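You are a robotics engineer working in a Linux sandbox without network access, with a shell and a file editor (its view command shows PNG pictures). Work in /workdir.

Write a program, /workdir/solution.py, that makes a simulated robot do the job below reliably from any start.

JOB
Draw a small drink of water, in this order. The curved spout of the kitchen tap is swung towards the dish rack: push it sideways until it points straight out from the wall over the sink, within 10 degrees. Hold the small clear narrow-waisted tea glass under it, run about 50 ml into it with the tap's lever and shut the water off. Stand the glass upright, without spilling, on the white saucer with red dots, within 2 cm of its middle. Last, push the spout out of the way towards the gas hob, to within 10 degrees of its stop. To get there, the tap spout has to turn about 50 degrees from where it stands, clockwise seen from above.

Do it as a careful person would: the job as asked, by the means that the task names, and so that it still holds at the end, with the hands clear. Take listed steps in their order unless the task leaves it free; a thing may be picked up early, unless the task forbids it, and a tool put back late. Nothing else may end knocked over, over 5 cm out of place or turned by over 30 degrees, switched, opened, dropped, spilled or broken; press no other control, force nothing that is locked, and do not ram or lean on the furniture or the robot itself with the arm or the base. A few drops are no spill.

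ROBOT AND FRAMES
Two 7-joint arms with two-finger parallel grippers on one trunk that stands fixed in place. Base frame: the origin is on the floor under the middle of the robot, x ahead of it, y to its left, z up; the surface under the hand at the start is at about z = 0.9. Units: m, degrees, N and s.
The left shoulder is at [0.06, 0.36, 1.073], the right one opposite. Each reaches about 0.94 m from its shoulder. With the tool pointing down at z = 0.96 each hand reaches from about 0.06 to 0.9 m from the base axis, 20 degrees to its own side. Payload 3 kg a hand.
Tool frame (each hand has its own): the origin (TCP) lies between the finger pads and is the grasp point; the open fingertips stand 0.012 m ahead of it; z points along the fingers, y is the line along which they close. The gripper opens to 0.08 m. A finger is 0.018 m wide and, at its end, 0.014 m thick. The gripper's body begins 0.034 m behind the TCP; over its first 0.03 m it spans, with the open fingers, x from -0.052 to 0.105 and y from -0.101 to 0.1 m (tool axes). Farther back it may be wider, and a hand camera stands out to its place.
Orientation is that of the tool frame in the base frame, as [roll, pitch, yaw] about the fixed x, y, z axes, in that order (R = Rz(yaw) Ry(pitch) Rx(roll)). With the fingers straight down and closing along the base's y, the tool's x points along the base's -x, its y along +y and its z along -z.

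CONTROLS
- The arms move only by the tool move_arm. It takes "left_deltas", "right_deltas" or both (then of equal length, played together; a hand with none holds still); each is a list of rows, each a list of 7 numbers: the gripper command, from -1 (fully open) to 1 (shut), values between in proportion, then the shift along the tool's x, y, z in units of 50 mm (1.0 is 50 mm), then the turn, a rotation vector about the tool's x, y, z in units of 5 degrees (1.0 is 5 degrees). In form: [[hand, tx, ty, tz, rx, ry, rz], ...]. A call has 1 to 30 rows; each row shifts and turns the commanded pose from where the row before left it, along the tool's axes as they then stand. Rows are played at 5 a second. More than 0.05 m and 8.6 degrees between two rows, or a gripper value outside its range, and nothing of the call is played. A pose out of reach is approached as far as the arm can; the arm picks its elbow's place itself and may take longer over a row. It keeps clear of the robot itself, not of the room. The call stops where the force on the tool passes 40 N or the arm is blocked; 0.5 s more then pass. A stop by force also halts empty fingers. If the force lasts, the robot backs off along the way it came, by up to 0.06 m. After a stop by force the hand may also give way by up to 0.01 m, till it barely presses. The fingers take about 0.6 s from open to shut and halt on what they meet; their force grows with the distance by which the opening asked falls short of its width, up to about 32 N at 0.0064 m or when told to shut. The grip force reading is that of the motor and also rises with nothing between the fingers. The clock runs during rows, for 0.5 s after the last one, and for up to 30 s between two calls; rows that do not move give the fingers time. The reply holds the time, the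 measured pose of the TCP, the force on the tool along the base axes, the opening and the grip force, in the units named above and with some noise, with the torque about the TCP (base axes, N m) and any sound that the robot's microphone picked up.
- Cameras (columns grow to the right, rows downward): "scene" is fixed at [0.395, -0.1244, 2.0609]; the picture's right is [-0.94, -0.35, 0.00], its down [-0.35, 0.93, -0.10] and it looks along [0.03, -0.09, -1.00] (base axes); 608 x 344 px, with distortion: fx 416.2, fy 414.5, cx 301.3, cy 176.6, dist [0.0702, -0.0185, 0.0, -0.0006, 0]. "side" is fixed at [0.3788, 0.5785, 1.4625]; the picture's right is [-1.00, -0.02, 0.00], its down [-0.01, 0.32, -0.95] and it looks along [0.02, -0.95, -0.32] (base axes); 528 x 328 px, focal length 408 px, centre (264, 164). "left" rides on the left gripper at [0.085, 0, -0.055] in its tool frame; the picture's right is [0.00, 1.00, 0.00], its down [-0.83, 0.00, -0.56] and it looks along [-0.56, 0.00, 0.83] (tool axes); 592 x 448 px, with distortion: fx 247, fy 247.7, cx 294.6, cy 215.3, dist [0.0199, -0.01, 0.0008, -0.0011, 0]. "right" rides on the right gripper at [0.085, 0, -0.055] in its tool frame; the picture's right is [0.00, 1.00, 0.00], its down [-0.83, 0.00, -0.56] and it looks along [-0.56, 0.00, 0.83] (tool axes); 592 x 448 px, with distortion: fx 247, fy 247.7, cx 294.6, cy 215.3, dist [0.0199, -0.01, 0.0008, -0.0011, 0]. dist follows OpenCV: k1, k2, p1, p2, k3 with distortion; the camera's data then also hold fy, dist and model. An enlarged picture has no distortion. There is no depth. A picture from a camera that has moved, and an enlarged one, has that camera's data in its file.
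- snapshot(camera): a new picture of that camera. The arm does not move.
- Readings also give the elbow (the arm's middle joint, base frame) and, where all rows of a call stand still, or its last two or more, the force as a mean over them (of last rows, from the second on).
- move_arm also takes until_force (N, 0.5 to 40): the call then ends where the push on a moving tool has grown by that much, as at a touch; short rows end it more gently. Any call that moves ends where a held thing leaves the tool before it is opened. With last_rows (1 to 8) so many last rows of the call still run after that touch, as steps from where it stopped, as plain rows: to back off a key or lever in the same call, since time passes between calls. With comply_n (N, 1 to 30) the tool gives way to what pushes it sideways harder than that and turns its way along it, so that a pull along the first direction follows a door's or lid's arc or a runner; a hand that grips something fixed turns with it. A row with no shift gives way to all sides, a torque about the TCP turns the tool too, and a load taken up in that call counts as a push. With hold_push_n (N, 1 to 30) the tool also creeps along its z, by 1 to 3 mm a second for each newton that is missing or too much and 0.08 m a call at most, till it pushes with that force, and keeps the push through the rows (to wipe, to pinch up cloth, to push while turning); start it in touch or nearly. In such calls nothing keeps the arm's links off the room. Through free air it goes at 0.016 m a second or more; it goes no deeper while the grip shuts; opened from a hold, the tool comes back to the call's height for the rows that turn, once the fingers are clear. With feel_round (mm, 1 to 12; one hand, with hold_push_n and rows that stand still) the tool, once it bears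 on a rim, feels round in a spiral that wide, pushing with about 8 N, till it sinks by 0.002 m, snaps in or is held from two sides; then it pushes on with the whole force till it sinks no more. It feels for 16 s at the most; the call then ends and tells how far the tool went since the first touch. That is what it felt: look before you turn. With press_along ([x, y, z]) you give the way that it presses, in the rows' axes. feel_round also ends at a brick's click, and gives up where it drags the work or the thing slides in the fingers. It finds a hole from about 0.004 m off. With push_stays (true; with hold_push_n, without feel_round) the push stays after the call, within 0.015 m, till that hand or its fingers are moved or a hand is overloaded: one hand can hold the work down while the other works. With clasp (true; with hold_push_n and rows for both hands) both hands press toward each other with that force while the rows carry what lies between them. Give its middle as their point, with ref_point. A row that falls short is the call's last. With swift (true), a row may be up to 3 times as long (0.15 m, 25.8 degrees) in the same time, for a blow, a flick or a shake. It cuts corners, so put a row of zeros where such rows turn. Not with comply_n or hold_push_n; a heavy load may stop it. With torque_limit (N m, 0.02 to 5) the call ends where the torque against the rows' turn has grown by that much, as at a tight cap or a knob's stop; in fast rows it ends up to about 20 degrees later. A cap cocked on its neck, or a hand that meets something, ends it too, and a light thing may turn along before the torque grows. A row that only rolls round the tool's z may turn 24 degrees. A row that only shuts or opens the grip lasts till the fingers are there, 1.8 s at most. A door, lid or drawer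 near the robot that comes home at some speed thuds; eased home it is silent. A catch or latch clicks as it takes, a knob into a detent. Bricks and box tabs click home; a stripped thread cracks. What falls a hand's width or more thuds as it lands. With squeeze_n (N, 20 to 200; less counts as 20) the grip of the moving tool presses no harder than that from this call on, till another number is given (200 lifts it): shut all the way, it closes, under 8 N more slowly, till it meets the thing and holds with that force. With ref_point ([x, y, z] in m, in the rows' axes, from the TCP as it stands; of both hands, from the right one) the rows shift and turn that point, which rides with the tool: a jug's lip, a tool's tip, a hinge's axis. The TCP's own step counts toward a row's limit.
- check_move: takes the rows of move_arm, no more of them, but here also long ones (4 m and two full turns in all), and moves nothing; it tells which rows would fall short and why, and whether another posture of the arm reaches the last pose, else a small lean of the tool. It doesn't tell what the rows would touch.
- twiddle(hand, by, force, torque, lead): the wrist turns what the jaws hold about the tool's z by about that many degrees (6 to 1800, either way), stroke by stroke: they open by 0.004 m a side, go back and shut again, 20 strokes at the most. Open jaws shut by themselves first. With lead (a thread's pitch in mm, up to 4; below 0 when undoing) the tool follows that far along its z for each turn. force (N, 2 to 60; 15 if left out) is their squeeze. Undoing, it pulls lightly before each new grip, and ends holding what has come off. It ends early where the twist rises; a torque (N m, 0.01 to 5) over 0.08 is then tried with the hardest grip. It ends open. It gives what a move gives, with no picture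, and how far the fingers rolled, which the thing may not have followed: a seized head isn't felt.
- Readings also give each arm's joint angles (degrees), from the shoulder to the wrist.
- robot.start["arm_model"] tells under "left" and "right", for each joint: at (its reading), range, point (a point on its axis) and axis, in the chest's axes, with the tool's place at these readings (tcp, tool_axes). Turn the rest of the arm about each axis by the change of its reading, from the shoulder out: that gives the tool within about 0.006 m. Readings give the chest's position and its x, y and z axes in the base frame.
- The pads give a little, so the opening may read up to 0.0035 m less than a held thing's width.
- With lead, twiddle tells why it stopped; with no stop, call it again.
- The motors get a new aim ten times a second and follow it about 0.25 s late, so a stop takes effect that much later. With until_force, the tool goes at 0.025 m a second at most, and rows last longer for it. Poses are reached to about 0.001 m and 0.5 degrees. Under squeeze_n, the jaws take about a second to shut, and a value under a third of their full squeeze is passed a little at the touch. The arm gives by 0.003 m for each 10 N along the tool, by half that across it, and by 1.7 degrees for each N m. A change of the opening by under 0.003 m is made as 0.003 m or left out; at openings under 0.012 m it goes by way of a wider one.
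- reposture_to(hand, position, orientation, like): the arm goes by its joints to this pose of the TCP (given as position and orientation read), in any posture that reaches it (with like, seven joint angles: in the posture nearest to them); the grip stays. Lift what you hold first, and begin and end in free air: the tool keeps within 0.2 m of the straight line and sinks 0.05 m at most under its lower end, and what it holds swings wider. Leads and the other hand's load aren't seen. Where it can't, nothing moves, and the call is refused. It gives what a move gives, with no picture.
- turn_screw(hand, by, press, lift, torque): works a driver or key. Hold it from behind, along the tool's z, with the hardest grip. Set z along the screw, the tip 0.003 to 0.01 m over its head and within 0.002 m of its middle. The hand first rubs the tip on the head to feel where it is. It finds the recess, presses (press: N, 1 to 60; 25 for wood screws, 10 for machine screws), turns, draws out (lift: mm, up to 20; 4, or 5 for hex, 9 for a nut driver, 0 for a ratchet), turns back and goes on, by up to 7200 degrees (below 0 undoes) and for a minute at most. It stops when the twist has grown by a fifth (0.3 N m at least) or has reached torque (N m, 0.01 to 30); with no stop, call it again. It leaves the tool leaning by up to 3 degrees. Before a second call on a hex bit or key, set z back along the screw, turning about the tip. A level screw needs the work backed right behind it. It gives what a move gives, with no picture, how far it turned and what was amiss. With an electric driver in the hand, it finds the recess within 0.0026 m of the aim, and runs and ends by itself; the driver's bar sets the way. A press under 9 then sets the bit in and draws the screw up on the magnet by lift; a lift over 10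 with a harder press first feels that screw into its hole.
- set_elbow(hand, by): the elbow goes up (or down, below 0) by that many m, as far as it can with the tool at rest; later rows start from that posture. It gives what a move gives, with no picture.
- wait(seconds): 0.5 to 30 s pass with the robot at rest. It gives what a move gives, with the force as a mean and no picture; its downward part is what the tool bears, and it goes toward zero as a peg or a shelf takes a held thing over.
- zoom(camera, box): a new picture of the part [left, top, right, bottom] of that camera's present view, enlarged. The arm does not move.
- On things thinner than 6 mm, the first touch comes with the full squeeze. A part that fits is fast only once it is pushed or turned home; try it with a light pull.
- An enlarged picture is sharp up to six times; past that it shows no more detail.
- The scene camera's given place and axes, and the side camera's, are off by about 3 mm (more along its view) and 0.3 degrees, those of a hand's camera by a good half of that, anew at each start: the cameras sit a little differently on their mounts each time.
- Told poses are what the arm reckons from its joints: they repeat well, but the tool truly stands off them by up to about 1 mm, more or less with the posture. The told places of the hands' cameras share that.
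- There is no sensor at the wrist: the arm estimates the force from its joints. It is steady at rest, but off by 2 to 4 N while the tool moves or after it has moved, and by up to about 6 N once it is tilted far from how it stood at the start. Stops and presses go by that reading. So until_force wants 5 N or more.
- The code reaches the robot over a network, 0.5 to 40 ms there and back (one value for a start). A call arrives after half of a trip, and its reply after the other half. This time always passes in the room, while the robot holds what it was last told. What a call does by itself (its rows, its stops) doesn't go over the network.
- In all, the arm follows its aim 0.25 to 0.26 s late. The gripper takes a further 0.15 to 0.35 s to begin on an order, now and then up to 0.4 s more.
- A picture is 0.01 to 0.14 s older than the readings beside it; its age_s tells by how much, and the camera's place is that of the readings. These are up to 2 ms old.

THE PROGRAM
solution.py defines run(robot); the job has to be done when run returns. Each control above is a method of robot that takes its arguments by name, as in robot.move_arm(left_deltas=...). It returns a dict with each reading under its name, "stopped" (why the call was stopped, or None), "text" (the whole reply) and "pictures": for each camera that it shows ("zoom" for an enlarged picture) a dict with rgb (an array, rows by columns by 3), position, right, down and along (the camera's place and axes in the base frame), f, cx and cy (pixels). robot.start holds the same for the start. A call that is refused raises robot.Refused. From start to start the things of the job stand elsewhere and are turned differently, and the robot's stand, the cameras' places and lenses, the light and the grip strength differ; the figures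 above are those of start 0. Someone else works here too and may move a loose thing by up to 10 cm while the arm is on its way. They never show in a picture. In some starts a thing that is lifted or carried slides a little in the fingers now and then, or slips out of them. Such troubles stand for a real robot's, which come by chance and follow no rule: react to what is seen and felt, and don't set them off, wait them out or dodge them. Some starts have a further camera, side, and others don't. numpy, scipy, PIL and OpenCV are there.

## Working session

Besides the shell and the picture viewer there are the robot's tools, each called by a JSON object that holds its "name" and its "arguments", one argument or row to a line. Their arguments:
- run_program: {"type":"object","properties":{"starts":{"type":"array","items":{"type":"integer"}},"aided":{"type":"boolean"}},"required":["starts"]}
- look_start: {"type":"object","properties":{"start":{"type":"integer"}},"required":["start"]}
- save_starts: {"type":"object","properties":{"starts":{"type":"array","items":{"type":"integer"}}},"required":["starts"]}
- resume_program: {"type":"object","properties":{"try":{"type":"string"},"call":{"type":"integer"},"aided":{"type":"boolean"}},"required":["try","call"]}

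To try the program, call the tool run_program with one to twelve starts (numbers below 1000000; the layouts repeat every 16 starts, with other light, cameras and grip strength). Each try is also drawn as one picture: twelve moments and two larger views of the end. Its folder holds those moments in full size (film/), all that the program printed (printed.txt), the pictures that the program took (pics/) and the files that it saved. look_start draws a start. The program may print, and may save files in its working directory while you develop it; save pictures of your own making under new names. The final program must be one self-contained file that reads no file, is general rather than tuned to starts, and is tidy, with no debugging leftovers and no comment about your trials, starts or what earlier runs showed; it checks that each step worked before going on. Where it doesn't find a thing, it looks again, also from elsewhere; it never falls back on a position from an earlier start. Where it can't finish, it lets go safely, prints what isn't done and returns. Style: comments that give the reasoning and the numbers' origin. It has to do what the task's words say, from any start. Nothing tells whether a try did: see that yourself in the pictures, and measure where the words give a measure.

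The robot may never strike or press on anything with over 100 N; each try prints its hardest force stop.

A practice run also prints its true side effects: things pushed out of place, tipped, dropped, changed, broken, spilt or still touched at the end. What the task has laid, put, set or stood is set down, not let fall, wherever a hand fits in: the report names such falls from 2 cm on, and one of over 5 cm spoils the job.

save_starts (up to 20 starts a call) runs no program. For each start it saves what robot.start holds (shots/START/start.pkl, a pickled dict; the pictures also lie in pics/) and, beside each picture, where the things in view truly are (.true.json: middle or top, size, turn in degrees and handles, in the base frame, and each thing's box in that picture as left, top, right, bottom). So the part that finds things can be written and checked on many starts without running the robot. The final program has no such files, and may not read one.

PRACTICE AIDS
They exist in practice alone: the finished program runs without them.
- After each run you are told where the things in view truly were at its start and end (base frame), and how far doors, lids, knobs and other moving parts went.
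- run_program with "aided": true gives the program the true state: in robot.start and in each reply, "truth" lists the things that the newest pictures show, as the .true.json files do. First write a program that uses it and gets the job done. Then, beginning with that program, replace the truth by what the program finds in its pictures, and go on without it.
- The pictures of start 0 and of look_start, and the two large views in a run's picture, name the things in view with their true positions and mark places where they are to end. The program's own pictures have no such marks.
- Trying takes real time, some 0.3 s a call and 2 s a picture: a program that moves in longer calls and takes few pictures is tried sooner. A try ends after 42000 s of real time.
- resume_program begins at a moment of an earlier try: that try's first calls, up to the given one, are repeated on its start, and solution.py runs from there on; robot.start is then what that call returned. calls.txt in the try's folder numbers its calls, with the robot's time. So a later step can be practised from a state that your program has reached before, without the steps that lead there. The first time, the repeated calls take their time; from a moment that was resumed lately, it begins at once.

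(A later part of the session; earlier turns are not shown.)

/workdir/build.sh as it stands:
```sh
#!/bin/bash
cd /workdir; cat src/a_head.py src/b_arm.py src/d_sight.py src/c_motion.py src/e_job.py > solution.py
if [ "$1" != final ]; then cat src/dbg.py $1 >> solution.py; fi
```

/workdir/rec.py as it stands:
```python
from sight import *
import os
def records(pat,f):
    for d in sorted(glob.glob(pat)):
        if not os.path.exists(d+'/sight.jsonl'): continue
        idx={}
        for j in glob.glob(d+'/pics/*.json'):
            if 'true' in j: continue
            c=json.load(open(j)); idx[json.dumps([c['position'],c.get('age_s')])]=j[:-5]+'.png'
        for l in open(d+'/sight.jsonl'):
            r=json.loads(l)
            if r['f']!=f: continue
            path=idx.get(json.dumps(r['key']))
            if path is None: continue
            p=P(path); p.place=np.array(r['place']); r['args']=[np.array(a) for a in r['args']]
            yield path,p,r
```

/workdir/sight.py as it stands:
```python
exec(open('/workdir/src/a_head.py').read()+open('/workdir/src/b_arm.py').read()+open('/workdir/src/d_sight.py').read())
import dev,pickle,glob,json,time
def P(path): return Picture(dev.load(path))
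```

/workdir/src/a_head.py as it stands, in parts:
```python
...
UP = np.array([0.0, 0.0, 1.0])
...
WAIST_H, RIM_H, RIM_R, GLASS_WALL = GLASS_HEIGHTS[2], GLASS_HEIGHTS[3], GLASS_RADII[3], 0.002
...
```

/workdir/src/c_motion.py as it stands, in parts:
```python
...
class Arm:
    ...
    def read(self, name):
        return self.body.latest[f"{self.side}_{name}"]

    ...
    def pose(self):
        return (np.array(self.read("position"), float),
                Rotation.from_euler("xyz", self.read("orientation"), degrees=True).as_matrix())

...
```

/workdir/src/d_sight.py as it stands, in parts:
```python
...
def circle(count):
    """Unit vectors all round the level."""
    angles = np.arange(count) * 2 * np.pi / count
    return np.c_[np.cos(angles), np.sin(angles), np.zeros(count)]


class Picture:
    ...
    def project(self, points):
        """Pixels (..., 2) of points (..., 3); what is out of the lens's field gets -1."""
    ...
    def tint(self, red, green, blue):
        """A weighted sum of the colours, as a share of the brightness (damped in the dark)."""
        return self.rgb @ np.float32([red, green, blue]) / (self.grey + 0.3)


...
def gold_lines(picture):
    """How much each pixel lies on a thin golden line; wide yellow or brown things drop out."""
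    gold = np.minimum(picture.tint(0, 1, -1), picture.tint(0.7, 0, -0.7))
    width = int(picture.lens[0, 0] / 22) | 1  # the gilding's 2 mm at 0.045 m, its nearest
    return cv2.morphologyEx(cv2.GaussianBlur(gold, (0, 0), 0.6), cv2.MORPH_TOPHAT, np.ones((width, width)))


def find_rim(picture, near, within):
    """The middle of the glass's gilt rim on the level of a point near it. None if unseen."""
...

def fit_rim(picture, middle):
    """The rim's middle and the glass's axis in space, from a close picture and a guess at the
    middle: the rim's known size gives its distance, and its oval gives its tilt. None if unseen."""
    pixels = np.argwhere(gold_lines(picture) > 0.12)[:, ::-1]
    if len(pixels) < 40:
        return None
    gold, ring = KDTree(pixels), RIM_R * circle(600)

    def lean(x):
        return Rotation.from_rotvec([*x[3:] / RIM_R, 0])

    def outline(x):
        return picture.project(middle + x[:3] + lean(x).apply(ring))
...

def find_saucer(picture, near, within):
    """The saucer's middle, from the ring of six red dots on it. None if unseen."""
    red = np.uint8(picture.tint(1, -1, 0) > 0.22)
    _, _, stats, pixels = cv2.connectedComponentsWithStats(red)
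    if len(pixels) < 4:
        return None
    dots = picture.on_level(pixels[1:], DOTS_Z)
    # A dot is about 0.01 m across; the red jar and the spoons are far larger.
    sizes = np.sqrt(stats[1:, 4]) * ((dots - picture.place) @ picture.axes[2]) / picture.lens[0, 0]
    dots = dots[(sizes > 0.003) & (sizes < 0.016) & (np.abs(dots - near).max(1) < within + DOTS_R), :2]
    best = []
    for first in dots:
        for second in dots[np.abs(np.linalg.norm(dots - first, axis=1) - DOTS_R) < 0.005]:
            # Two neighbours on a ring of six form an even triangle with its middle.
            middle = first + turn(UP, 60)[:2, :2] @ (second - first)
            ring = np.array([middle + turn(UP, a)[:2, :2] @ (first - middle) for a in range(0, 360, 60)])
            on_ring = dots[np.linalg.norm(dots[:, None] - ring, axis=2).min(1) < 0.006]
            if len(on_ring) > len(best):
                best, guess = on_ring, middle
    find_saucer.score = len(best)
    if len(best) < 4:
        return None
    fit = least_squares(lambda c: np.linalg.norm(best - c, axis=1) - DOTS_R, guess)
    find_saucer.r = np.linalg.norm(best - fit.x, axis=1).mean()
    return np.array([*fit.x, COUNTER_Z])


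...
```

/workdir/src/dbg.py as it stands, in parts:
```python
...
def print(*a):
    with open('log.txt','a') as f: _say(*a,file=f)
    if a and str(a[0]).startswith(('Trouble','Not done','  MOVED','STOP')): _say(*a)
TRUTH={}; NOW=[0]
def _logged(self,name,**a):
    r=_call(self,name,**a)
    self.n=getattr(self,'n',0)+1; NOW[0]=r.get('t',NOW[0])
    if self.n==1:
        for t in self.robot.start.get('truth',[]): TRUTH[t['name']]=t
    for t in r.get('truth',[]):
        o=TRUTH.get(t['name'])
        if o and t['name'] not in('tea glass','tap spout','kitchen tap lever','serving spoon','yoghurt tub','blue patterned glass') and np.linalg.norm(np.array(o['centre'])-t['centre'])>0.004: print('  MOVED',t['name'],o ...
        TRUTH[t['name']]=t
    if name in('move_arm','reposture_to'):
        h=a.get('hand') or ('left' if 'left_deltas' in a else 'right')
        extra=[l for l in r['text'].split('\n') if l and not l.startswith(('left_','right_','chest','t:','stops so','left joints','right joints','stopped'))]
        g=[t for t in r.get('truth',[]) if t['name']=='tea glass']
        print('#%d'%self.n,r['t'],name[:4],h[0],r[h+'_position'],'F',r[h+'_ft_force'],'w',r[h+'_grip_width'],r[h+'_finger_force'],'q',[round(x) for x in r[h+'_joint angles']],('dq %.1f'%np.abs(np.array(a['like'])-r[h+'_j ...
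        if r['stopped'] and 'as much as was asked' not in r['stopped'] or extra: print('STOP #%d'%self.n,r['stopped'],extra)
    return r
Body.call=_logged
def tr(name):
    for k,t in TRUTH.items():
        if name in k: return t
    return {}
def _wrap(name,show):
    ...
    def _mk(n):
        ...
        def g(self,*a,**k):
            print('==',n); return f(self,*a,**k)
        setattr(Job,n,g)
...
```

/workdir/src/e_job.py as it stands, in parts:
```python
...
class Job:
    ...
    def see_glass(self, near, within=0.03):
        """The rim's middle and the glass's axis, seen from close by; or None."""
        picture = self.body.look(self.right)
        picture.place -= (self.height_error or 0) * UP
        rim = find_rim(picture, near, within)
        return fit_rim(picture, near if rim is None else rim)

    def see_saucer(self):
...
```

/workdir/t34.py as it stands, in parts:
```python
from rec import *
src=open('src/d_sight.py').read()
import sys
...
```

View /workdir/v/m.png

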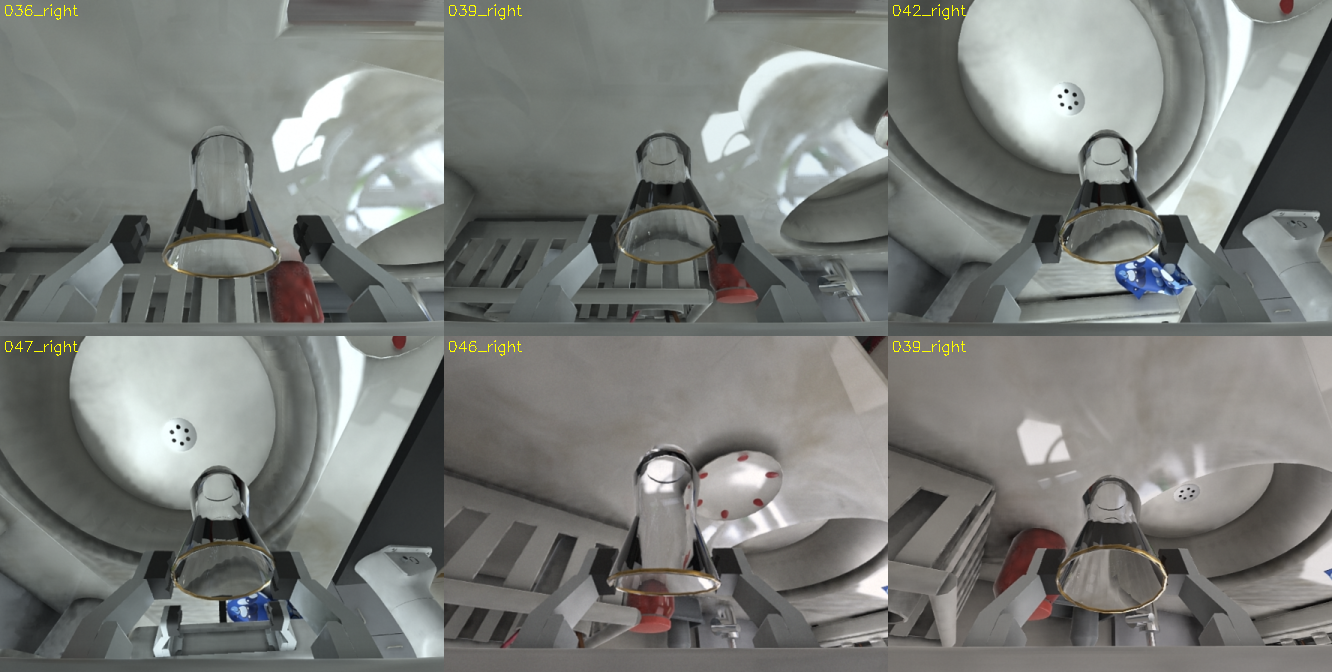

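```bash
cd /workdir && python3 - <<'E'
s=open('src/d_sight.py').read()
s=s.replace('''    pixels = np.argwhere(gold_lines(picture) > 0.12)[:, ::-1]
''','''    # The line's core, however strong it is there; the grain of a picture stays under 0.05.
    lines = gold_lines(picture)
    pixels = np.argwhere(lines > np.maximum(0.05, 0.6 * cv2.dilate(lines, np.ones((5, 5)))))[:, ::-1]
''')
open('src/d_sight.py','w').write(s)
E
cat > t30.py <<'E'
from rec import *
import sys
out=[]
want=sys.argv[2:]
for path,p,r in records(sys.argv[1],'fit_rim'):
    if path[-13:-10] not in want: continue
    g=gold_lines(p); x=fit_rim(p,*r['args']); m=g>np.maximum(0.05,0.6*cv2.dilate(g,np.ones((5,5))))
    a=np.uint8(np.clip(p.rgb*130,0,255))[...,::-1].copy(); b=np.uint8(np.clip(g/0.24*255,0,255)); b=np.dstack([b,b,b]); b[m]=(0,255,255)
    for u in p.project(r['args'][0]+RIM_R*circle(40)): cv2.circle(a,tuple(np.int32(u+.5).tolist()),0,(255,0,0))
    if x:
        Rm=Rotation.align_vectors([x[1]],[UP])[0]
        for u in p.project(x[0]+Rm.apply(RIM_R*circle(60))): cv2.circle(b,tuple(np.int32(u+.5).tolist()),0,(0,0,255))
    c=np.int32(p.project(r['args'][0])); sl=np.s_[c[1]-60:c[1]+60,c[0]-95:c[0]+95]
    out.append(np.vstack([cv2.resize(x[sl],None,fx=2.5,fy=2.5,interpolation=cv2.INTER_NEAREST) for x in (a,b)]))
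cv2.imwrite('v/m.png',np.hstack(out))
E
python3 t30.py runs/021_start14 042 047 121
```

```text
(no output)
```

View /workdir/v/m.png

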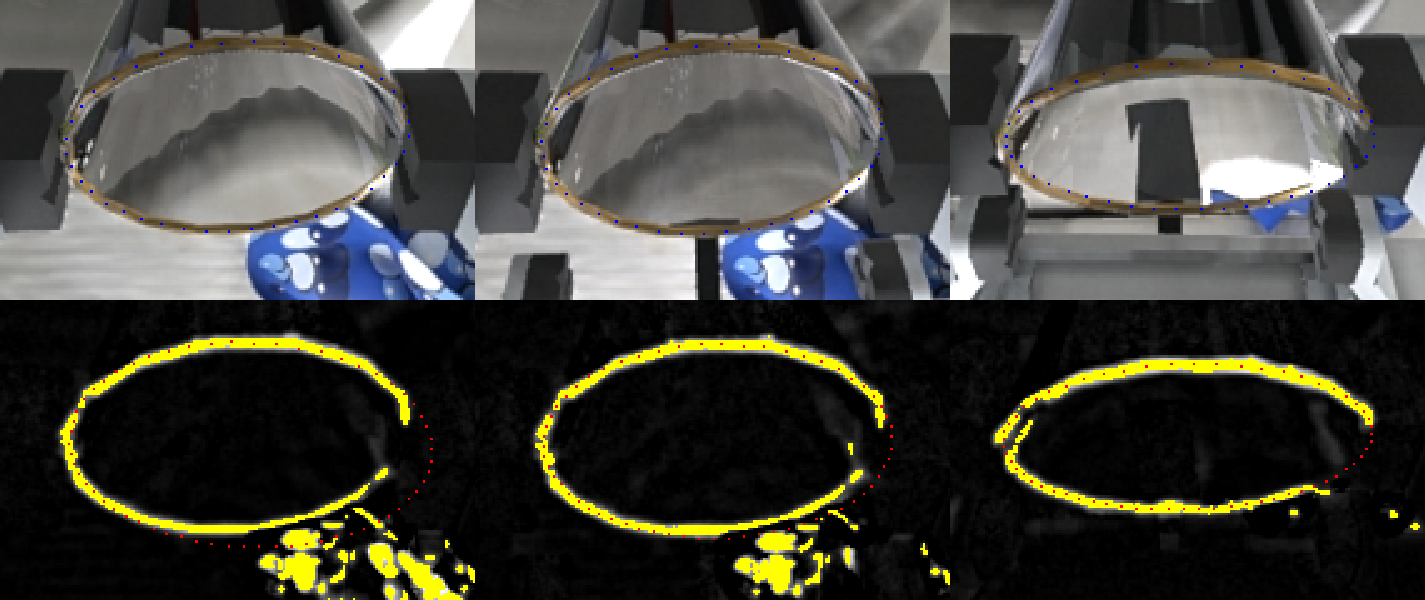

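```bash
cd /workdir && python3 - <<'E'
s=open('src/d_sight.py').read()
s=s.replace('''    gold = np.minimum(picture.tint(0, 1, -1), picture.tint(0.7, 0, -0.7))
''','''    # Blue counts as grey, or else white dots on the blue cloth would stand out as golden.
    gold = np.maximum(np.minimum(picture.tint(0, 1, -1), picture.tint(0.7, 0, -0.7)), 0)
''')
open('src/d_sight.py','w').write(s)
E
cat > t35.py <<'E'
from rec import *
import sys
rows={}
for path,p,r in records(sys.argv[1],'fit_rim'):
    fit_rim.score=0; x=fit_rim(p,*r['args'])
    e=(x[0]-r['glass']['centre']-0.0425*x[1])*1000 if x else None
    rows.setdefault(path.split('/')[1],[]).append((path[-13:-10],fit_rim.score,e,x and np.degrees(np.arccos(x[1][2]))-r['glass']['tilt']))
for k,v in rows.items():
    E=np.array([a[2] for a in v if a[2] is not None]); T=np.array([a[3] for a in v if a[2] is not None])
    print(k,len(v),'min score %.2f'%min(a[1] for a in v),'None:',[(a[0],round(a[1],2)) for a in v if a[2] is None],'max err',np.abs(E).max(0).round(1),'tilt err %.1f'%np.abs(T).max(),[a[0] for a in v if a[2] is not None and abs(a[3])>2])
rows={}
for path,p,r in records(sys.argv[1],'find_rim'):
    x=find_rim(p,*r['args'])
    rows.setdefault(path.split('/')[1],[]).append('%s%.2f%s'%(path.split('_')[-1][0] if 'left' in path else '',find_rim.score,'!' if x is None else '(%d)'%(1000*np.linalg.norm((x-r['glass']['centre'])[:2])) if np.linalg.norm((x-r['glass']['centre'])[:2])>0.006 else ''))
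for k,v in rows.items(): print(k,*v)
E
python3 t35.py 'runs/021*'
```

```text
021_start10 5 min score 0.99 None: [] max err [2.6 2.5 1.4] tilt err 1.3 []
021_start12 14 min score 0.84 None: [] max err [3.3 4.7 2.5] tilt err 1.6 []
021_start13 14 min score 0.98 None: [] max err [5.4 3.1 2.8] tilt err 1.5 []
021_start14 14 min score 0.85 None: [] max err [2.5 2.5 1.2] tilt err 1.1 []
021_start15 14 min score 0.95 None: [] max err [2.5 2.  1.7] tilt err 0.8 []
021_start10 0.38 0.61 0.40 0.61 0.41 0.61 0.44 0.64 0.45 0.60
021_start12 0.49 0.77 0.76 0.72 0.74 0.25(13) 0.67 0.55 l0.24 0.74 0.80 0.80 0.81 0.78 0.85 0.79
021_start13 0.67 0.75 0.72 0.79 0.30 0.79 0.78 l0.22 0.79 0.81 0.83 0.85 0.84 0.81 0.81 0.80
021_start14 0.62 0.71 0.75 0.78 0.27(30) 0.69 0.68 l0.24 0.65 0.79 0.81 0.82 0.68 0.74 0.75 0.85
021_start15 0.72 0.82 0.85 0.81 0.83 0.78 0.78 l0.25 0.77 0.81 0.82 0.83 0.79 0.86 0.83 0.81
```

```bash
cd /workdir && cat > t36.py <<'E'
from rec import *
out=[];seen={}
for path,p,r in records('runs/021*','unroll_glass'):
    seen.setdefault(path.split('/')[1],[]).append((path,p,r))
for k,v in seen.items():
    col=[]
    for path,p,r in (v[0],v[-1]):
        fit_rim.score=0; x=fit_rim(p,r['args'][0]); print(path,fit_rim.score,x and ((x[0]-r['args'][0])*1000).round(1),x and x[1].round(3),r['args'][1].round(3))
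        a=np.uint8(np.clip(p.rgb*130,0,255))[...,::-1].copy()
        for u in p.project(r['args'][0]+RIM_R*circle(30)): cv2.circle(a,tuple(np.int32(u+.5).tolist()),0,(255,0,0))
        col.append(cv2.resize(a[120:420,195:395],None,fx=1.6,fy=1.6))
    out.append(np.vstack(col))
cv2.imwrite('v/m.png',np.hstack(out))
E
python3 t36.py
```

```text
runs/021_start12/pics/077_left.png 0.08333333333333333 None None [0.003 0.002 1.   ]
runs/021_start12/pics/099_left.png 0.08166666666666667 None None [0.003 0.002 1.   ]
runs/021_start13/pics/070_left.png 0 None None [-0.007 -0.002  1.   ]
runs/021_start13/pics/101_left.png 0 None None [-0.007 -0.002  1.   ]
runs/021_start14/pics/071_left.png 0.085 None None [-0.002 -0.001  1.   ]
runs/021_start14/pics/093_left.png 0.09666666666666666 None None [-0.002 -0.001  1.   ]
runs/021_start15/pics/075_left.png 0.09666666666666666 None None [0.005 0.004 1.   ]
runs/021_start15/pics/104_left.png 0.09333333333333334 None None [0.005 0.004 1.   ]
```

View /workdir/v/m.png

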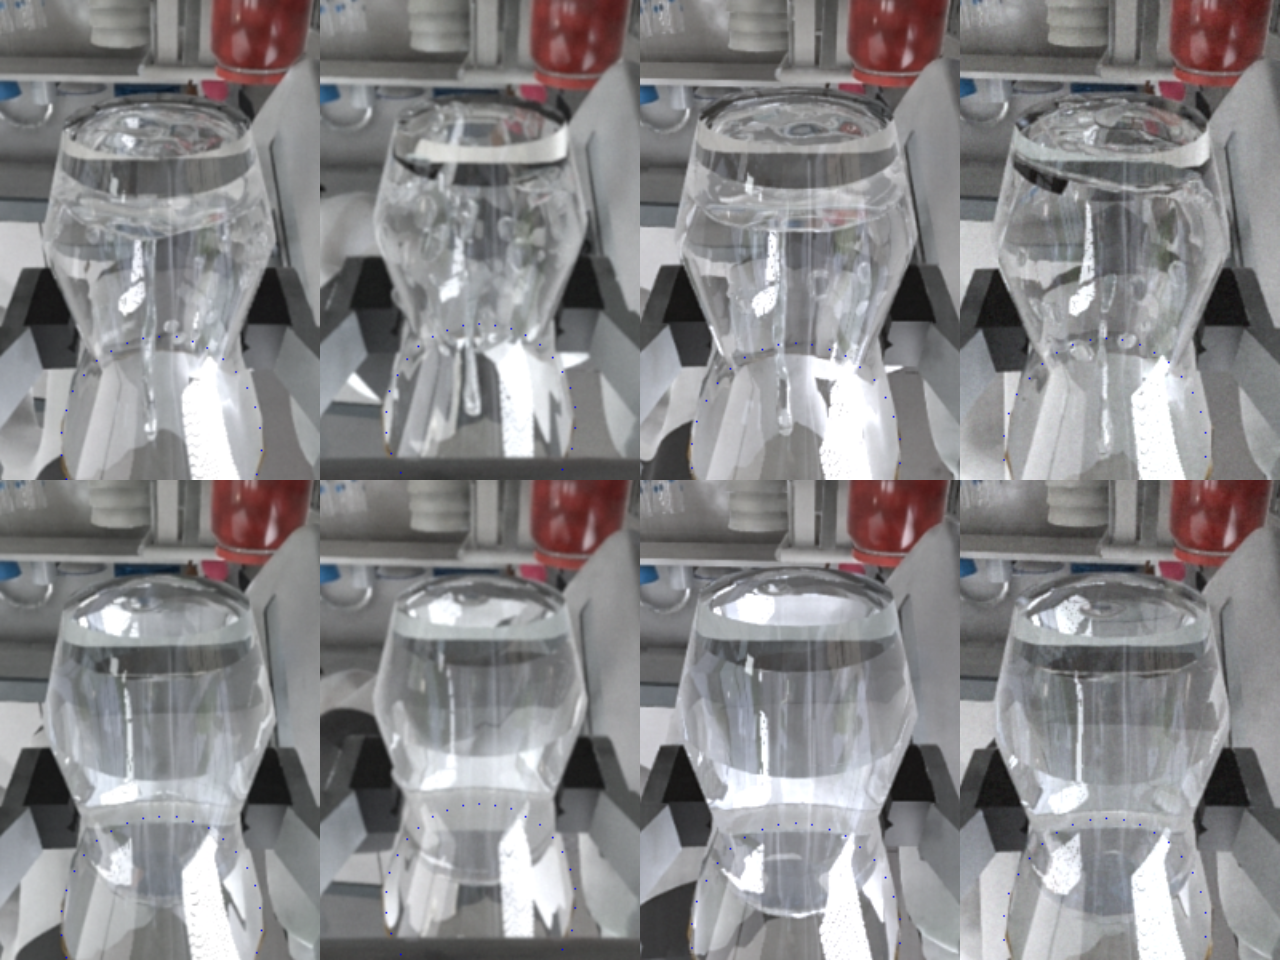

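```bash
cd /workdir && python3 - <<'E'
s=open('src/d_sight.py').read()
a=s.index('def fit_rim('); b=s.index('def find_saucer')
print(s[a:b][:10])
s=s[:a]+'''def fit_rim(picture, guesses):
    """The rim's middle and the glass's axis in space, from a close picture and some guesses at the
    middle: the rim's known size gives its distance, and its oval gives its tilt. None if unseen."""
    # The line's core, however strong it is there; the grain of a picture stays under 0.05.
    lines = gold_lines(picture)
    pixels = np.argwhere(lines > np.maximum(0.05, 0.6 * cv2.dilate(lines, np.ones((5, 5)))))[:, ::-1]
    if len(pixels) < 40:
        return None
    gold, ring = KDTree(pixels), RIM_R * circle(600)

    def lean(x):
        return Rotation.from_rotvec([*x[3:] / RIM_R, 0])

    def outline(x, guess):
        return picture.project(guess + x[:3] + lean(x).apply(ring))

    def misses(x, guess, close):
        """From the gold to the outline and back, which also holds when the rim is seen edge-on."""
        line = outline(x, guess)
        return np.r_[KDTree(line).query(close)[0], gold.query(line[::6])[0]]

    best, best_cover = None, 0.6  # the share of the outline that lies on gold
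    for guess in guesses:
        x = np.zeros(5)
        pixels_per_m = picture.lens[0, 0] / ((guess - picture.place) @ picture.axes[2])
        for gate in np.array([0.012, 0.005, 0.002]) * pixels_per_m:
            close = pixels[KDTree(outline(x, guess)).query(pixels)[0] < gate]
            if len(close) < 40:
                break
            x = least_squares(misses, x, args=(guess, close), loss="soft_l1", f_scale=gate / 4,
                              x_scale=0.002, ftol=1e-4, max_nfev=20).x
        else:
            cover = (gold.query(outline(x, guess))[0] < 2).mean()
            if cover > best_cover and np.linalg.norm(x[:3]) < 0.03 and lean(x).magnitude() < np.radians(35):
                best, best_cover = (guess + x[:3], lean(x).apply(UP)), cover
        if best_cover > 0.9:
            break
    fit_rim.score = best_cover
    return best


'''+s[b:]
open('src/d_sight.py','w').write(s)
s=open('src/e_job.py').read()
s=s.replace('''        return fit_rim(picture, near if rim is None else rim)
''','''        guesses = [near, near - 0.015 * UP]  # what slides in the fingers sinks
        return fit_rim(picture, guesses if rim is None else [rim, *guesses])
''')
open('src/e_job.py','w').write(s)
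s=open('src/dbg.py').read()
s=s.replace('''    if name in('move_arm','reposture_to'):
''','''    g=[t for t in r.get('truth',[]) if t['name']=='tea glass']
    if g and 'left_position' in r:
        c=np.array(g[0]['centre']); hold=[x for x in (self.left,self.right) if x.has_glass and x.opening==0]
        now=(hold[0].side,hold[0].pose[1].T@(c-hold[0].pose[0])) if hold else ('free',c)
        last=getattr(self,'rel',None)
        if last and last[0]==now[0] and np.linalg.norm(last[1]-now[1])>0.004: print('  MOVED #%d'%self.n,PHASE[0],now[0],np.round((now[1]-last[1])*1000),'tilt',g[0]['tilt'])
        self.rel=now
    if name in('move_arm','reposture_to'):
''',1)
s=s.replace("TRUTH={}; NOW=[0]","TRUTH={}; NOW=[0]; PHASE=['']").replace("print('==',n); return","print('==',n); PHASE[0]=n; return")
open('src/dbg.py','w').write(s)
E
sed -i "s/x=fit_rim(p,\*r\['args'\])/x=fit_rim(p,np.atleast_2d(r['args'][0]))/" t35.py t30.py; python3 t35.py 'runs/021*' | head -5; ./build.sh; OMP_NUM_THREADS=1 python3 runmock.py 0
```

```text
def fit_ri
021_start10 5 min score 0.99 None: [] max err [2.6 2.5 1.4] tilt err 1.3 []
021_start12 14 min score 0.84 None: [] max err [3.3 4.7 2.5] tilt err 1.6 []
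021_start13 14 min score 0.98 None: [] max err [5.4 3.1 2.8] tilt err 1.5 []
021_start14 14 min score 0.85 None: [] max err [2.5 2.5 1.2] tilt err 1.1 []
021_start15 14 min score 0.95 None: [] max err [2.5 2.  1.7] tilt err 0.8 []
0 None None ok  cpu 7.2 t 128 calls 77 l0:25 r3:33 r0:34 r1:30 l0:15 r0:25 r1:34 r9:10 l0:25 r4:34 [('joint', (9,)), ('row', (9,))]
```

{"name": "run_program", "arguments": {
  "starts": [10,11,16,17,18,19,20,21],
  "aided": true
}}

```text
start 10: the program ran to its end; ended at 145 s after 137 calls; force stops 0; side effects: spilled 51 ml or g; something was spilt; picture: runs/022_start10/film.png
truly, at the start (base frame, m): tap spout middle [0.688, -0.223, 1.117], turned to 50.0 degrees (shut -35.0, open 50.0); tea glass middle [0.365, -0.659, 0.943], turned -133.0 degrees; tea saucer middle [0.49, -0.473, 0.908], turned -90.0 degrees; glass wall cupboard door middle [0.528, -0.371, 1.754], turned to 0.0 degrees (shut 0.0, open 92.0); serving spoon middle [0.58, -0.571, 1.005], turned 119.0 degrees
truly, at the end (base frame, m): tap spout middle [0.667, -0.198, 1.117], turned to 29.8 degrees (shut -35.0, open 50.0); tea glass middle [0.514, -0.393, 0.943], turned -78.0 degrees; tea saucer middle [0.49, -0.473, 0.908], turned -90.0 degrees; kitchen tap lever middle [0.697, -0.22, 0.977], turned to 13.1 degrees (shut 0.0, open 48.0); soap pump middle [0.75, -0.305, 1.06], slid to -0.0 (shut 0.0, open 0.014); washing-up liquid dispenser middle [0.765, -0.305, 0.969], turned -90.0 degrees; jar of pepper paste middle [0.63, -0.45, 0.95], turned -94.0 degrees; sink caddy middle [0.765, -0.35, 0.927], turned -90.0 degrees; dish sponge middle [0.765, -0.395, 0.921]; serving spoon middle [0.58, -0.571, 1.005], turned 119.0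 degrees; cutlery cup middle [0.6, -0.585, 0.967], turned -90.0 degrees; serving spoon middle [0.624, -0.574, 1.009], turned 34.0 degrees; serving spoon middle [0.602, -0.606, 1.003], turned -82.0 degrees; silk posy in foam middle [0.74, 0.11, 1.026], turned -90.0 degrees; lace pot middle [0.74, 0.108, 0.963], turned -90.0 degrees; dish rack middle [0.66, -0.72, 0.963], turned -90.0 degrees
truly, parts that move: tap spout turns from -35 (shut) to 50 (open) degrees: 50 at the start, 1.5 to 50 on the way, 29.8 at the end; glass wall cupboard door turns from 0 (shut) to 92 (open) degrees: 0 at the start, 0 to 0 on the way, 0 at the end; front left hob knob turns from 0 (shut) to 160 (open) degrees: 0 at the start, 0 to 0 on the way, 0 at the end; hob spark button slides from 0 (shut) to 3 (open) mm: -0 at the start, -0 to -0 on the way, -0 at the end; back left hob knob turns from 0 (shut) to 160 (open) degrees: 0 at the start, 0 to 0 on the way, 0 at the end; front right hob knob turns from 0 (shut) to 160 (open) degrees: 0 at the start, 0 to 0 on the way, 0 at the end; back right hob knob turns from 0 (shut) to 160 (open) degrees: 0 at the start, 0 to 0 on the way, 0 at the end; hob drawer slides from 0 (shut) to 379 (open) mm: 0 at the start, 0 to 0 on the way, 0 at the end
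Not done: fill the glass and stand it on the saucer; push the spout towards the hob. Reason: the right arm fell short (out of reach).

start 11: the program ran to its end; ended at 176 s after 140 calls; force stops 0; side effects: none; picture: runs/022_start11/film.png
truly, at the start (base frame, m): tap spout middle [0.638, -0.223, 1.117], turned to 50.0 degrees (shut -35.0, open 50.0); tea glass middle [0.29, -0.704, 0.943], turned 71.0 degrees; tea saucer middle [0.376, -0.46, 0.908], turned -67.0 degrees; serving spoon middle [0.53, -0.571, 1.005], turned 119.0 degrees; serving spoon middle [0.574, -0.574, 1.009], turned 34.0 degrees; serving spoon middle [0.552, -0.606, 1.003], turned -82.0 degrees; cutlery cup middle [0.55, -0.585, 0.967], turned -90.0 degrees; jar of pepper paste middle [0.58, -0.45, 0.95], turned -94.0 degrees; glass wall cupboard door middle [0.478, -0.371, 1.754], turned to 0.0 degrees (shut 0.0, open 92.0)
truly, at the end (base frame, m): tap spout middle [0.615, -0.105, 1.117], turned to -27.9 degrees (shut -35.0, open 50.0); tea glass middle [0.375, -0.458, 0.948], turned 161.0 degrees; tea saucer middle [0.376, -0.46, 0.908], turned -67.0 degrees; blue dish cloth middle [0.324, 0.167, 0.916], its own corners [[0.237, 0.197, 0.901], [0.285, 0.097, 0.902], [0.404, 0.079, 0.901], [0.364, 0.279, 0.924]], 51% lying open; kitchen tap lever middle [0.644, -0.22, 0.967], turned to -0.0 degrees (shut 0.0, open 48.0); silk posy in foam middle [0.69, 0.11, 1.026], turned -90.0 degrees; soap pump middle [0.7, -0.305, 1.06], slid to -0.0 (shut 0.0, open 0.014); lace pot middle [0.69, 0.108, 0.963], turned -90.0 degrees; washing-up liquid dispenser middle [0.715, -0.305, 0.968], turned -90.0 degrees; sink caddy middle [0.715, -0.35, 0.927], turned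 -90.0 degrees; jar of pepper paste middle [0.58, -0.45, 0.95], turned -94.0 degrees
truly, parts that move: tap spout turns from -35 (shut) to 50 (open) degrees: 50 at the start, -27.9 to 50 on the way, -27.9 at the end; glass wall cupboard door turns from 0 (shut) to 92 (open) degrees: 0 at the start, 0 to 0 on the way, 0 at the end; front left hob knob turns from 0 (shut) to 160 (open) degrees: 0 at the start, 0 to 0 on the way, 0 at the end; hob spark button slides from 0 (shut) to 3 (open) mm: -0 at the start, -0 to -0 on the way, -0 at the end; back left hob knob turns from 0 (shut) to 160 (open) degrees: 0 at the start, 0 to 0 on the way, 0 at the end; front right hob knob turns from 0 (shut) to 160 (open) degrees: 0 at the start, 0 to 0 on the way, 0 at the end; back right hob knob turns from 0 (shut) to 160 (open) degrees: 0 at the start, 0 to 0 on the way, 0 at the end; soap pump slides from 0 (shut) to 14 (open) mm: -0 at the start, -0 to -0 on the way, -0 at the end

start 16: the program ran to its end; ended at 169 s after 131 calls; force stops 0; side effects: none; picture: runs/022_start16/film.png
truly, at the start (base frame, m): tap spout middle [0.638, -0.173, 1.117], turned to 50.0 degrees (shut -35.0, open 50.0); tea glass middle [0.407, -0.568, 0.943], turned 173.0 degrees; tea saucer middle [0.288, -0.326, 0.908], turned -161.0 degrees; serving spoon middle [0.53, -0.521, 1.005], turned 119.0 degrees; silk posy in foam middle [0.69, 0.16, 1.026], turned -90.0 degrees; kitchen tap lever middle [0.644, -0.17, 0.967], turned to -0.0 degrees (shut 0.0, open 48.0); soap pump middle [0.7, -0.255, 1.06], slid to -0.0 (shut 0.0, open 0.014); serving spoon middle [0.574, -0.524, 1.009], turned 34.0 degrees; glass wall cupboard door middle [0.478, -0.321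, 1.754], turned to 0.0 degrees (shut 0.0, open 92.0); lace pot middle [0.69, 0.158, 0.963], turned -90.0 degrees; serving spoon middle [0.552, -0.556, 1.003], turned -82.0 degrees
truly, at the end (base frame, m): tap spout middle [0.616, -0.054, 1.117], turned to -28.8 degrees (shut -35.0, open 50.0); tea glass middle [0.292, -0.326, 0.948], turned -37.0 degrees; tea saucer middle [0.288, -0.326, 0.908], turned -161.0 degrees; blue dish cloth middle [0.324, 0.217, 0.916], its own corners [[0.237, 0.247, 0.901], [0.285, 0.147, 0.902], [0.404, 0.129, 0.901], [0.364, 0.329, 0.924]], 51% lying open; kitchen tap lever middle [0.644, -0.17, 0.967], turned to -0.0 degrees (shut 0.0, open 48.0); silk posy in foam middle [0.69, 0.16, 1.026], turned -90.0 degrees; soap pump middle [0.7, -0.255, 1.06], slid to -0.0 (shut 0.0, open 0.014); lace pot middle [0.69, 0.158, 0.963], turned -90.0 degrees; washing-up liquid dispenser middle [0.715, -0.255, 0.968], turned -90.0 degrees; sink caddy middle [0.715, -0.3, 0.927], turned -90.0 degrees; jar of pepper paste middle [0.58, -0.4, 0.95], turned -94.0 degrees
truly, parts that move: tap spout turns from -35 (shut) to 50 (open) degrees: 50 at the start, -28.8 to 50 on the way, -28.8 at the end; kitchen tap lever turns from 0 (shut) to 48 (open) degrees: -0 at the start, -0 to 4.1 on the way, -0 at the end; soap pump slides from 0 (shut) to 14 (open) mm: -0 at the start, -0 to -0 on the way, -0 at the end; glass wall cupboard door turns from 0 (shut) to 92 (open) degrees: 0 at the start, 0 to 0 on the way, 0 at the end; back left hob knob turns from 0 (shut) to 160 (open) degrees: 0 at the start, 0 to 0 on the way, 0 at the end; front left hob knob turns from 0 (shut) to 160 (open) degrees: 0 at the start, 0 to 0 on the way, 0 at the end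; front right hob knob turns from 0 (shut) to 160 (open) degrees: 0 at the start, 0 to 0 on the way, 0 at the end; back right hob knob turns from 0 (shut) to 160 (open) degrees: 0 at the start, 0 to 0 on the way, 0 at the end

start 17: the program ran to its end; ended at 181 s after 131 calls; force stops 0; side effects: none; picture: runs/022_start17/film.png
truly, at the start (base frame, m): tap spout middle [0.638, -0.224, 1.117], turned to 50.0 degrees (shut -35.0, open 50.0); tea glass middle [0.172, -0.565, 0.943], turned 72.0 degrees; tea saucer middle [0.333, -0.628, 0.908], turned -53.0 degrees; serving spoon middle [0.53, -0.571, 1.005], turned 119.0 degrees; serving spoon middle [0.573, -0.574, 1.009], turned 34.0 degrees; glass wall cupboard door middle [0.478, -0.371, 1.754], turned to 0.0 degrees (shut 0.0, open 92.0); serving spoon middle [0.551, -0.606, 1.003], turned -82.0 degrees; soap pump middle [0.7, -0.305, 1.06], slid to -0.0 (shut 0.0, open 0.014); jar of pepper paste middle [0.58, -0.45, 0.95], turned -94.0 degrees
truly, at the end (base frame, m): tap spout middle [0.615, -0.105, 1.117], turned to -28.0 degrees (shut -35.0, open 50.0); tea glass middle [0.335, -0.628, 0.948], turned 42.0 degrees; tea saucer middle [0.333, -0.628, 0.908], turned -53.0 degrees; blue dish cloth middle [0.324, 0.167, 0.916], its own corners [[0.237, 0.197, 0.901], [0.285, 0.097, 0.902], [0.404, 0.079, 0.901], [0.364, 0.279, 0.924]], 51% lying open; kitchen tap lever middle [0.644, -0.221, 0.967], turned to -0.0 degrees (shut 0.0, open 48.0); hob spark button middle [0.305, 0.325, 0.964], slid to -0.0 (shut 0.0, open 0.003); silk posy in foam middle [0.69, 0.11, 1.026], turned -90.0 degrees; soap pump middle [0.7, -0.305, 1.06], slid to -0.0 (shut 0.0, open 0.014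); lace pot middle [0.69, 0.108, 0.963], turned -90.0 degrees; back right hob knob middle [0.64, 0.325, 0.97], turned to 0.0 degrees (shut 0.0, open 160.0); washing-up liquid dispenser middle [0.715, -0.305, 0.968], turned -90.0 degrees; sink caddy middle [0.715, -0.35, 0.927], turned -90.0 degrees; hob drawer middle [0.426, 0.329, 0.764], slid to 0.0 (shut 0.0, open 0.379); jar of pepper paste middle [0.58, -0.45, 0.95], turned -94.0 degrees
truly, parts that move: tap spout turns from -35 (shut) to 50 (open) degrees: 50 at the start, -28 to 50 on the way, -28 at the end; glass wall cupboard door turns from 0 (shut) to 92 (open) degrees: 0 at the start, 0 to 0 on the way, 0 at the end; soap pump slides from 0 (shut) to 14 (open) mm: -0 at the start, -0 to -0 on the way, -0 at the end; front left hob knob turns from 0 (shut) to 160 (open) degrees: 0 at the start, 0 to 0 on the way, 0 at the end; hob spark button slides from 0 (shut) to 3 (open) mm: -0 at the start, -0 to -0 on the way, -0 at the end; back left hob knob turns from 0 (shut) to 160 (open) degrees: 0 at the start, 0 to 0 on the way, 0 at the end; front right hob knob turns from 0 (shut) to 160 (open) degrees: 0 at the start, 0 to 0 on the way, 0 at the end; back right hob knob turns from 0 (shut) to 160 (open) degrees: 0 at the start, 0 to 0 on the way, 0 at the end

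start 18: the program ran to its end; ended at 185 s after 141 calls; force stops 0; side effects: none; picture: runs/022_start18/film.png
truly, at the start (base frame, m): tap spout middle [0.638, -0.173, 1.117], turned to 50.0 degrees (shut -35.0, open 50.0); tea glass middle [0.343, -0.512, 0.943], turned -81.0 degrees; tea saucer middle [0.353, -0.354, 0.908], turned -112.0 degrees; glass wall cupboard door middle [0.478, -0.321, 1.754], turned to 0.0 degrees (shut 0.0, open 92.0); corner wall cupboard door middle [0.478, -0.612, 1.754], turned to 0.0 degrees (shut 0.0, open 92.0)
truly, at the end (base frame, m): tap spout middle [0.617, -0.052, 1.117], turned to -29.9 degrees (shut -35.0, open 50.0); tea glass middle [0.356, -0.353, 0.948], turned 55.0 degrees; tea saucer middle [0.353, -0.354, 0.908], turned -112.0 degrees; blue dish cloth middle [0.324, 0.217, 0.916], its own corners [[0.237, 0.247, 0.901], [0.285, 0.147, 0.902], [0.404, 0.129, 0.901], [0.364, 0.329, 0.924]], 51% lying open; front left hob knob middle [0.385, 0.375, 0.97], turned to 0.0 degrees (shut 0.0, open 160.0); back left hob knob middle [0.47, 0.375, 0.97], turned to 0.0 degrees (shut 0.0, open 160.0); kitchen tap lever middle [0.644, -0.17, 0.967], turned to -0.0 degrees (shut 0.0, open 48.0); silk posy in foam middle [0.69, 0.16, 1.026], turned -90.0 degrees; front right hob knob middle [0.555, 0.375, 0.97], turned to 0.0 degrees (shut 0.0, open 160.0); lace pot middle [0.69, 0.158, 0.963], turned -90.0 degrees; soap pump middle [0.7, -0.255, 1.06], slid to -0.0 (shut 0.0, open 0.014); back right hob knob middle [0.64, 0.375, 0.97], turned to 0.0 degrees (shut 0.0, open 160.0); washing-up liquid dispenser middle [0.715, -0.255, 0.968], turned -90.0 degrees; steel soup pot lid middle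 [0.405, 0.555, 1.089], turned -90.0 degrees; steel soup pot middle [0.405, 0.555, 1.027], turned -90.0 degrees; sink caddy middle [0.715, -0.3, 0.927], turned -90.0 degrees
truly, parts that move: tap spout turns from -35 (shut) to 50 (open) degrees: 50 at the start, -29.9 to 50 on the way, -29.9 at the end; glass wall cupboard door turns from 0 (shut) to 92 (open) degrees: 0 at the start, 0 to 0 on the way, 0 at the end; corner wall cupboard door turns from 0 (shut) to 92 (open) degrees: 0 at the start, 0 to 0 on the way, 0 at the end; front left hob knob turns from 0 (shut) to 160 (open) degrees: 0 at the start, 0 to 0 on the way, 0 at the end; hob spark button slides from 0 (shut) to 3 (open) mm: -0 at the start, -0 to -0 on the way, -0 at the end; back left hob knob turns from 0 (shut) to 160 (open) degrees: 0 at the start, 0 to 0 on the way, 0 at the end; front right hob knob turns from 0 (shut) to 160 (open) degrees: 0 at the start, 0 to 0 on the way, 0 at the end; back right hob knob turns from 0 (shut) to 160 (open) degrees: 0 at the start, 0 to 0 on the way, 0 at the end
  MOVED #24 pick_glass free [ 57. -14.   1.] tilt 4
  MOVED #25 pick_glass free [ 38. -12.  -1.] tilt 0

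start 19: the program ran to its end; ended at 170 s after 129 calls; force stops 0; side effects: none; picture: runs/022_start19/film.png
truly, at the start (base frame, m): tap spout middle [0.738, -0.223, 1.117], turned to 50.0 degrees (shut -35.0, open 50.0); tea glass middle [0.402, -0.417, 0.943], turned 165.0 degrees; tea saucer middle [0.463, -0.586, 0.908], turned 158.0 degrees; serving spoon middle [0.63, -0.571, 1.005], turned 119.0 degrees; glass wall cupboard door middle [0.578, -0.371, 1.754], turned to 0.0 degrees (shut 0.0, open 92.0)
truly, at the end (base frame, m): tap spout middle [0.717, -0.103, 1.117], turned to -29.5 degrees (shut -35.0, open 50.0); tea glass middle [0.463, -0.586, 0.948], turned 104.0 degrees; tea saucer middle [0.463, -0.586, 0.908], turned 159.0 degrees; blue dish cloth middle [0.424, 0.167, 0.916], its own corners [[0.337, 0.197, 0.901], [0.385, 0.097, 0.902], [0.504, 0.079, 0.901], [0.464, 0.279, 0.924]], 51% lying open; kitchen tap lever middle [0.744, -0.22, 0.967], turned to -0.0 degrees (shut 0.0, open 48.0); silk posy in foam middle [0.79, 0.11, 1.026], turned -90.0 degrees; lace pot middle [0.79, 0.108, 0.963], turned -90.0 degrees; soap pump middle [0.8, -0.305, 1.06], slid to -0.0 (shut 0.0, open 0.014); washing-up liquid dispenser middle [0.815, -0.305, 0.968], turned -90.0 degrees; sink caddy middle [0.815, -0.35, 0.927], turned -90.0 degrees; jar of pepper paste middle [0.68, -0.45, 0.95], turned -94.0 degrees
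truly, parts that move: tap spout turns from -35 (shut) to 50 (open) degrees: 50 at the start, -29.5 to 50 on the way, -29.5 at the end; glass wall cupboard door turns from 0 (shut) to 92 (open) degrees: 0 at the start, 0 to 0 on the way, 0 at the end; front left hob knob turns from 0 (shut) to 160 (open) degrees: 0 at the start, 0 to 0 on the way, 0 at the end; hob spark button slides from 0 (shut) to 3 (open) mm: -0 at the start, -0 to -0 on the way, -0 at the end; back left hob knob turns from 0 (shut) to 160 (open) degrees: 0 at the start, 0 to 0 on the way, 0 at the end; front right hob knob turns from 0 (shut) to 160 (open) degrees: 0 at the start, 0 to 0 on the way, 0 at the end; back right hob knob turns from 0 (shut) to 160 (open) degrees: 0 at the start, 0 to 0 on the way, 0 at the end; soap pump slides from 0 (shut) to 14 (open) mm: -0 at the start, -0 to -0 on the way, -0 at the end

start 20: the program ran to its end; ended at 179 s after 130 calls; force stops 0; side effects: none; picture: runs/022_start20/film.png
truly, at the start (base frame, m): tap spout middle [0.638, -0.223, 1.117], turned to 50.0 degrees (shut -35.0, open 50.0); tea glass middle [0.335, -0.478, 0.943], turned -122.0 degrees; tea saucer middle [0.321, -0.604, 0.908], turned 171.0 degrees; glass wall cupboard door middle [0.478, -0.371, 1.754], turned to 0.0 degrees (shut 0.0, open 92.0); serving spoon middle [0.53, -0.571, 1.005], turned 119.0 degrees
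truly, at the end (base frame, m): tap spout middle [0.616, -0.103, 1.117], turned to -29.0 degrees (shut -35.0, open 50.0); tea glass middle [0.323, -0.604, 0.948], turned -151.0 degrees; tea saucer middle [0.321, -0.604, 0.908], turned 172.0 degrees; kitchen tap lever middle [0.644, -0.22, 0.967], turned to -0.0 degrees (shut 0.0, open 48.0); silk posy in foam middle [0.69, 0.11, 1.026], turned -90.0 degrees; soap pump middle [0.7, -0.305, 1.06], slid to -0.0 (shut 0.0, open 0.014); lace pot middle [0.69, 0.108, 0.963], turned -90.0 degrees; washing-up liquid dispenser middle [0.715, -0.305, 0.968], turned -90.0 degrees; sink caddy middle [0.715, -0.35, 0.927], turned -90.0 degrees; jar of pepper paste middle [0.58, -0.45, 0.95], turned -94.0 degrees
truly, parts that move: tap spout turns from -35 (shut) to 50 (open) degrees: 50 at the start, -29 to 50 on the way, -29 at the end; glass wall cupboard door turns from 0 (shut) to 92 (open) degrees: 0 at the start, 0 to 0 on the way, 0 at the end; front left hob knob turns from 0 (shut) to 160 (open) degrees: 0 at the start, 0 to 0 on the way, 0 at the end; back left hob knob turns from 0 (shut) to 160 (open) degrees: 0 at the start, 0 to 0 on the way, 0 at the end; hob spark button slides from 0 (shut) to 3 (open) mm: -0 at the start, -0 to -0 on the way, -0 at the end; front right hob knob turns from 0 (shut) to 160 (open) degrees: 0 at the start, 0 to 0 on the way, 0 at the end; back right hob knob turns from 0 (shut) to 160 (open) degrees: 0 at the start, 0 to 0 on the way, 0 at the end; soap pump slides from 0 (shut) to 14 (open) mm: -0 at the start, -0 to -0 on the way, -0 at the end

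start 21: the program ran to its end; ended at 185 s after 137 calls; force stops 0; side effects: none; picture: runs/022_start21/film.png
truly, at the start (base frame, m): tap spout middle [0.688, -0.174, 1.117], turned to 50.0 degrees (shut -35.0, open 50.0); tea glass middle [0.413, -0.634, 0.943], turned 53.0 degrees; tea saucer middle [0.303, -0.569, 0.908], turned -92.0 degrees; glass wall cupboard door middle [0.528, -0.321, 1.754], turned to 0.0 degrees (shut 0.0, open 92.0)
truly, at the end (base frame, m): tap spout middle [0.667, -0.052, 1.117], turned to -30.1 degrees (shut -35.0, open 50.0); tea glass middle [0.302, -0.57, 0.948], turned -163.0 degrees; tea saucer middle [0.303, -0.569, 0.908], turned -92.0 degrees; blue dish cloth middle [0.374, 0.217, 0.916], its own corners [[0.287, 0.247, 0.901], [0.335, 0.147, 0.902], [0.454, 0.129, 0.901], [0.414, 0.329, 0.924]], 51% lying open; kitchen tap lever middle [0.694, -0.171, 0.967], turned to -0.0 degrees (shut 0.0, open 48.0); silk posy in foam middle [0.74, 0.16, 1.026], turned -90.0 degrees; lace pot middle [0.74, 0.158, 0.963], turned -90.0 degrees; soap pump middle [0.75, -0.255, 1.06], slid to -0.0 (shut 0.0, open 0.014); front right hob knob middle [0.605, 0.375, 0.97], turned to 0.0 degrees (shut 0.0, open 160.0); washing-up liquid dispenser middle [0.765, -0.255, 0.968], turned -90.0 degrees; back right hob knob middle [0.69, 0.375, 0.97], turned to 0.0 degrees (shut 0.0, open 160.0); sink caddy middle [0.765, -0.3, 0.927], turned -90.0 degrees; hob drawer middle [0.476, 0.379, 0.764], slid to 0.0 (shut 0.0, open 0.379)
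truly, parts that move: tap spout turns from -35 (shut) to 50 (open) degrees: 50 at the start, -30.1 to 50 on the way, -30.1 at the end; glass wall cupboard door turns from 0 (shut) to 92 (open) degrees: 0 at the start, 0 to 0 on the way, 0 at the end; hob spark button slides from 0 (shut) to 3 (open) mm: -0 at the start, -0 to -0 on the way, -0 at the end; front left hob knob turns from 0 (shut) to 160 (open) degrees: 0 at the start, 0 to 0 on the way, 0 at the end; back left hob knob turns from 0 (shut) to 160 (open) degrees: 0 at the start, 0 to 0 on the way, 0 at the end; front right hob knob turns from 0 (shut) to 160 (open) degrees: 0 at the start, 0 to 0 on the way, 0 at the end; back right hob knob turns from 0 (shut) to 160 (open) degrees: 0 at the start, 0 to 0 on the way, 0 at the end; hob drawer slides from 0 (shut) to 379 (open) mm: 0 at the start, 0 to 0 on the way, 0 at the end
  MOVED #26 pick_glass free [48. 22.  0.] tilt 0
```

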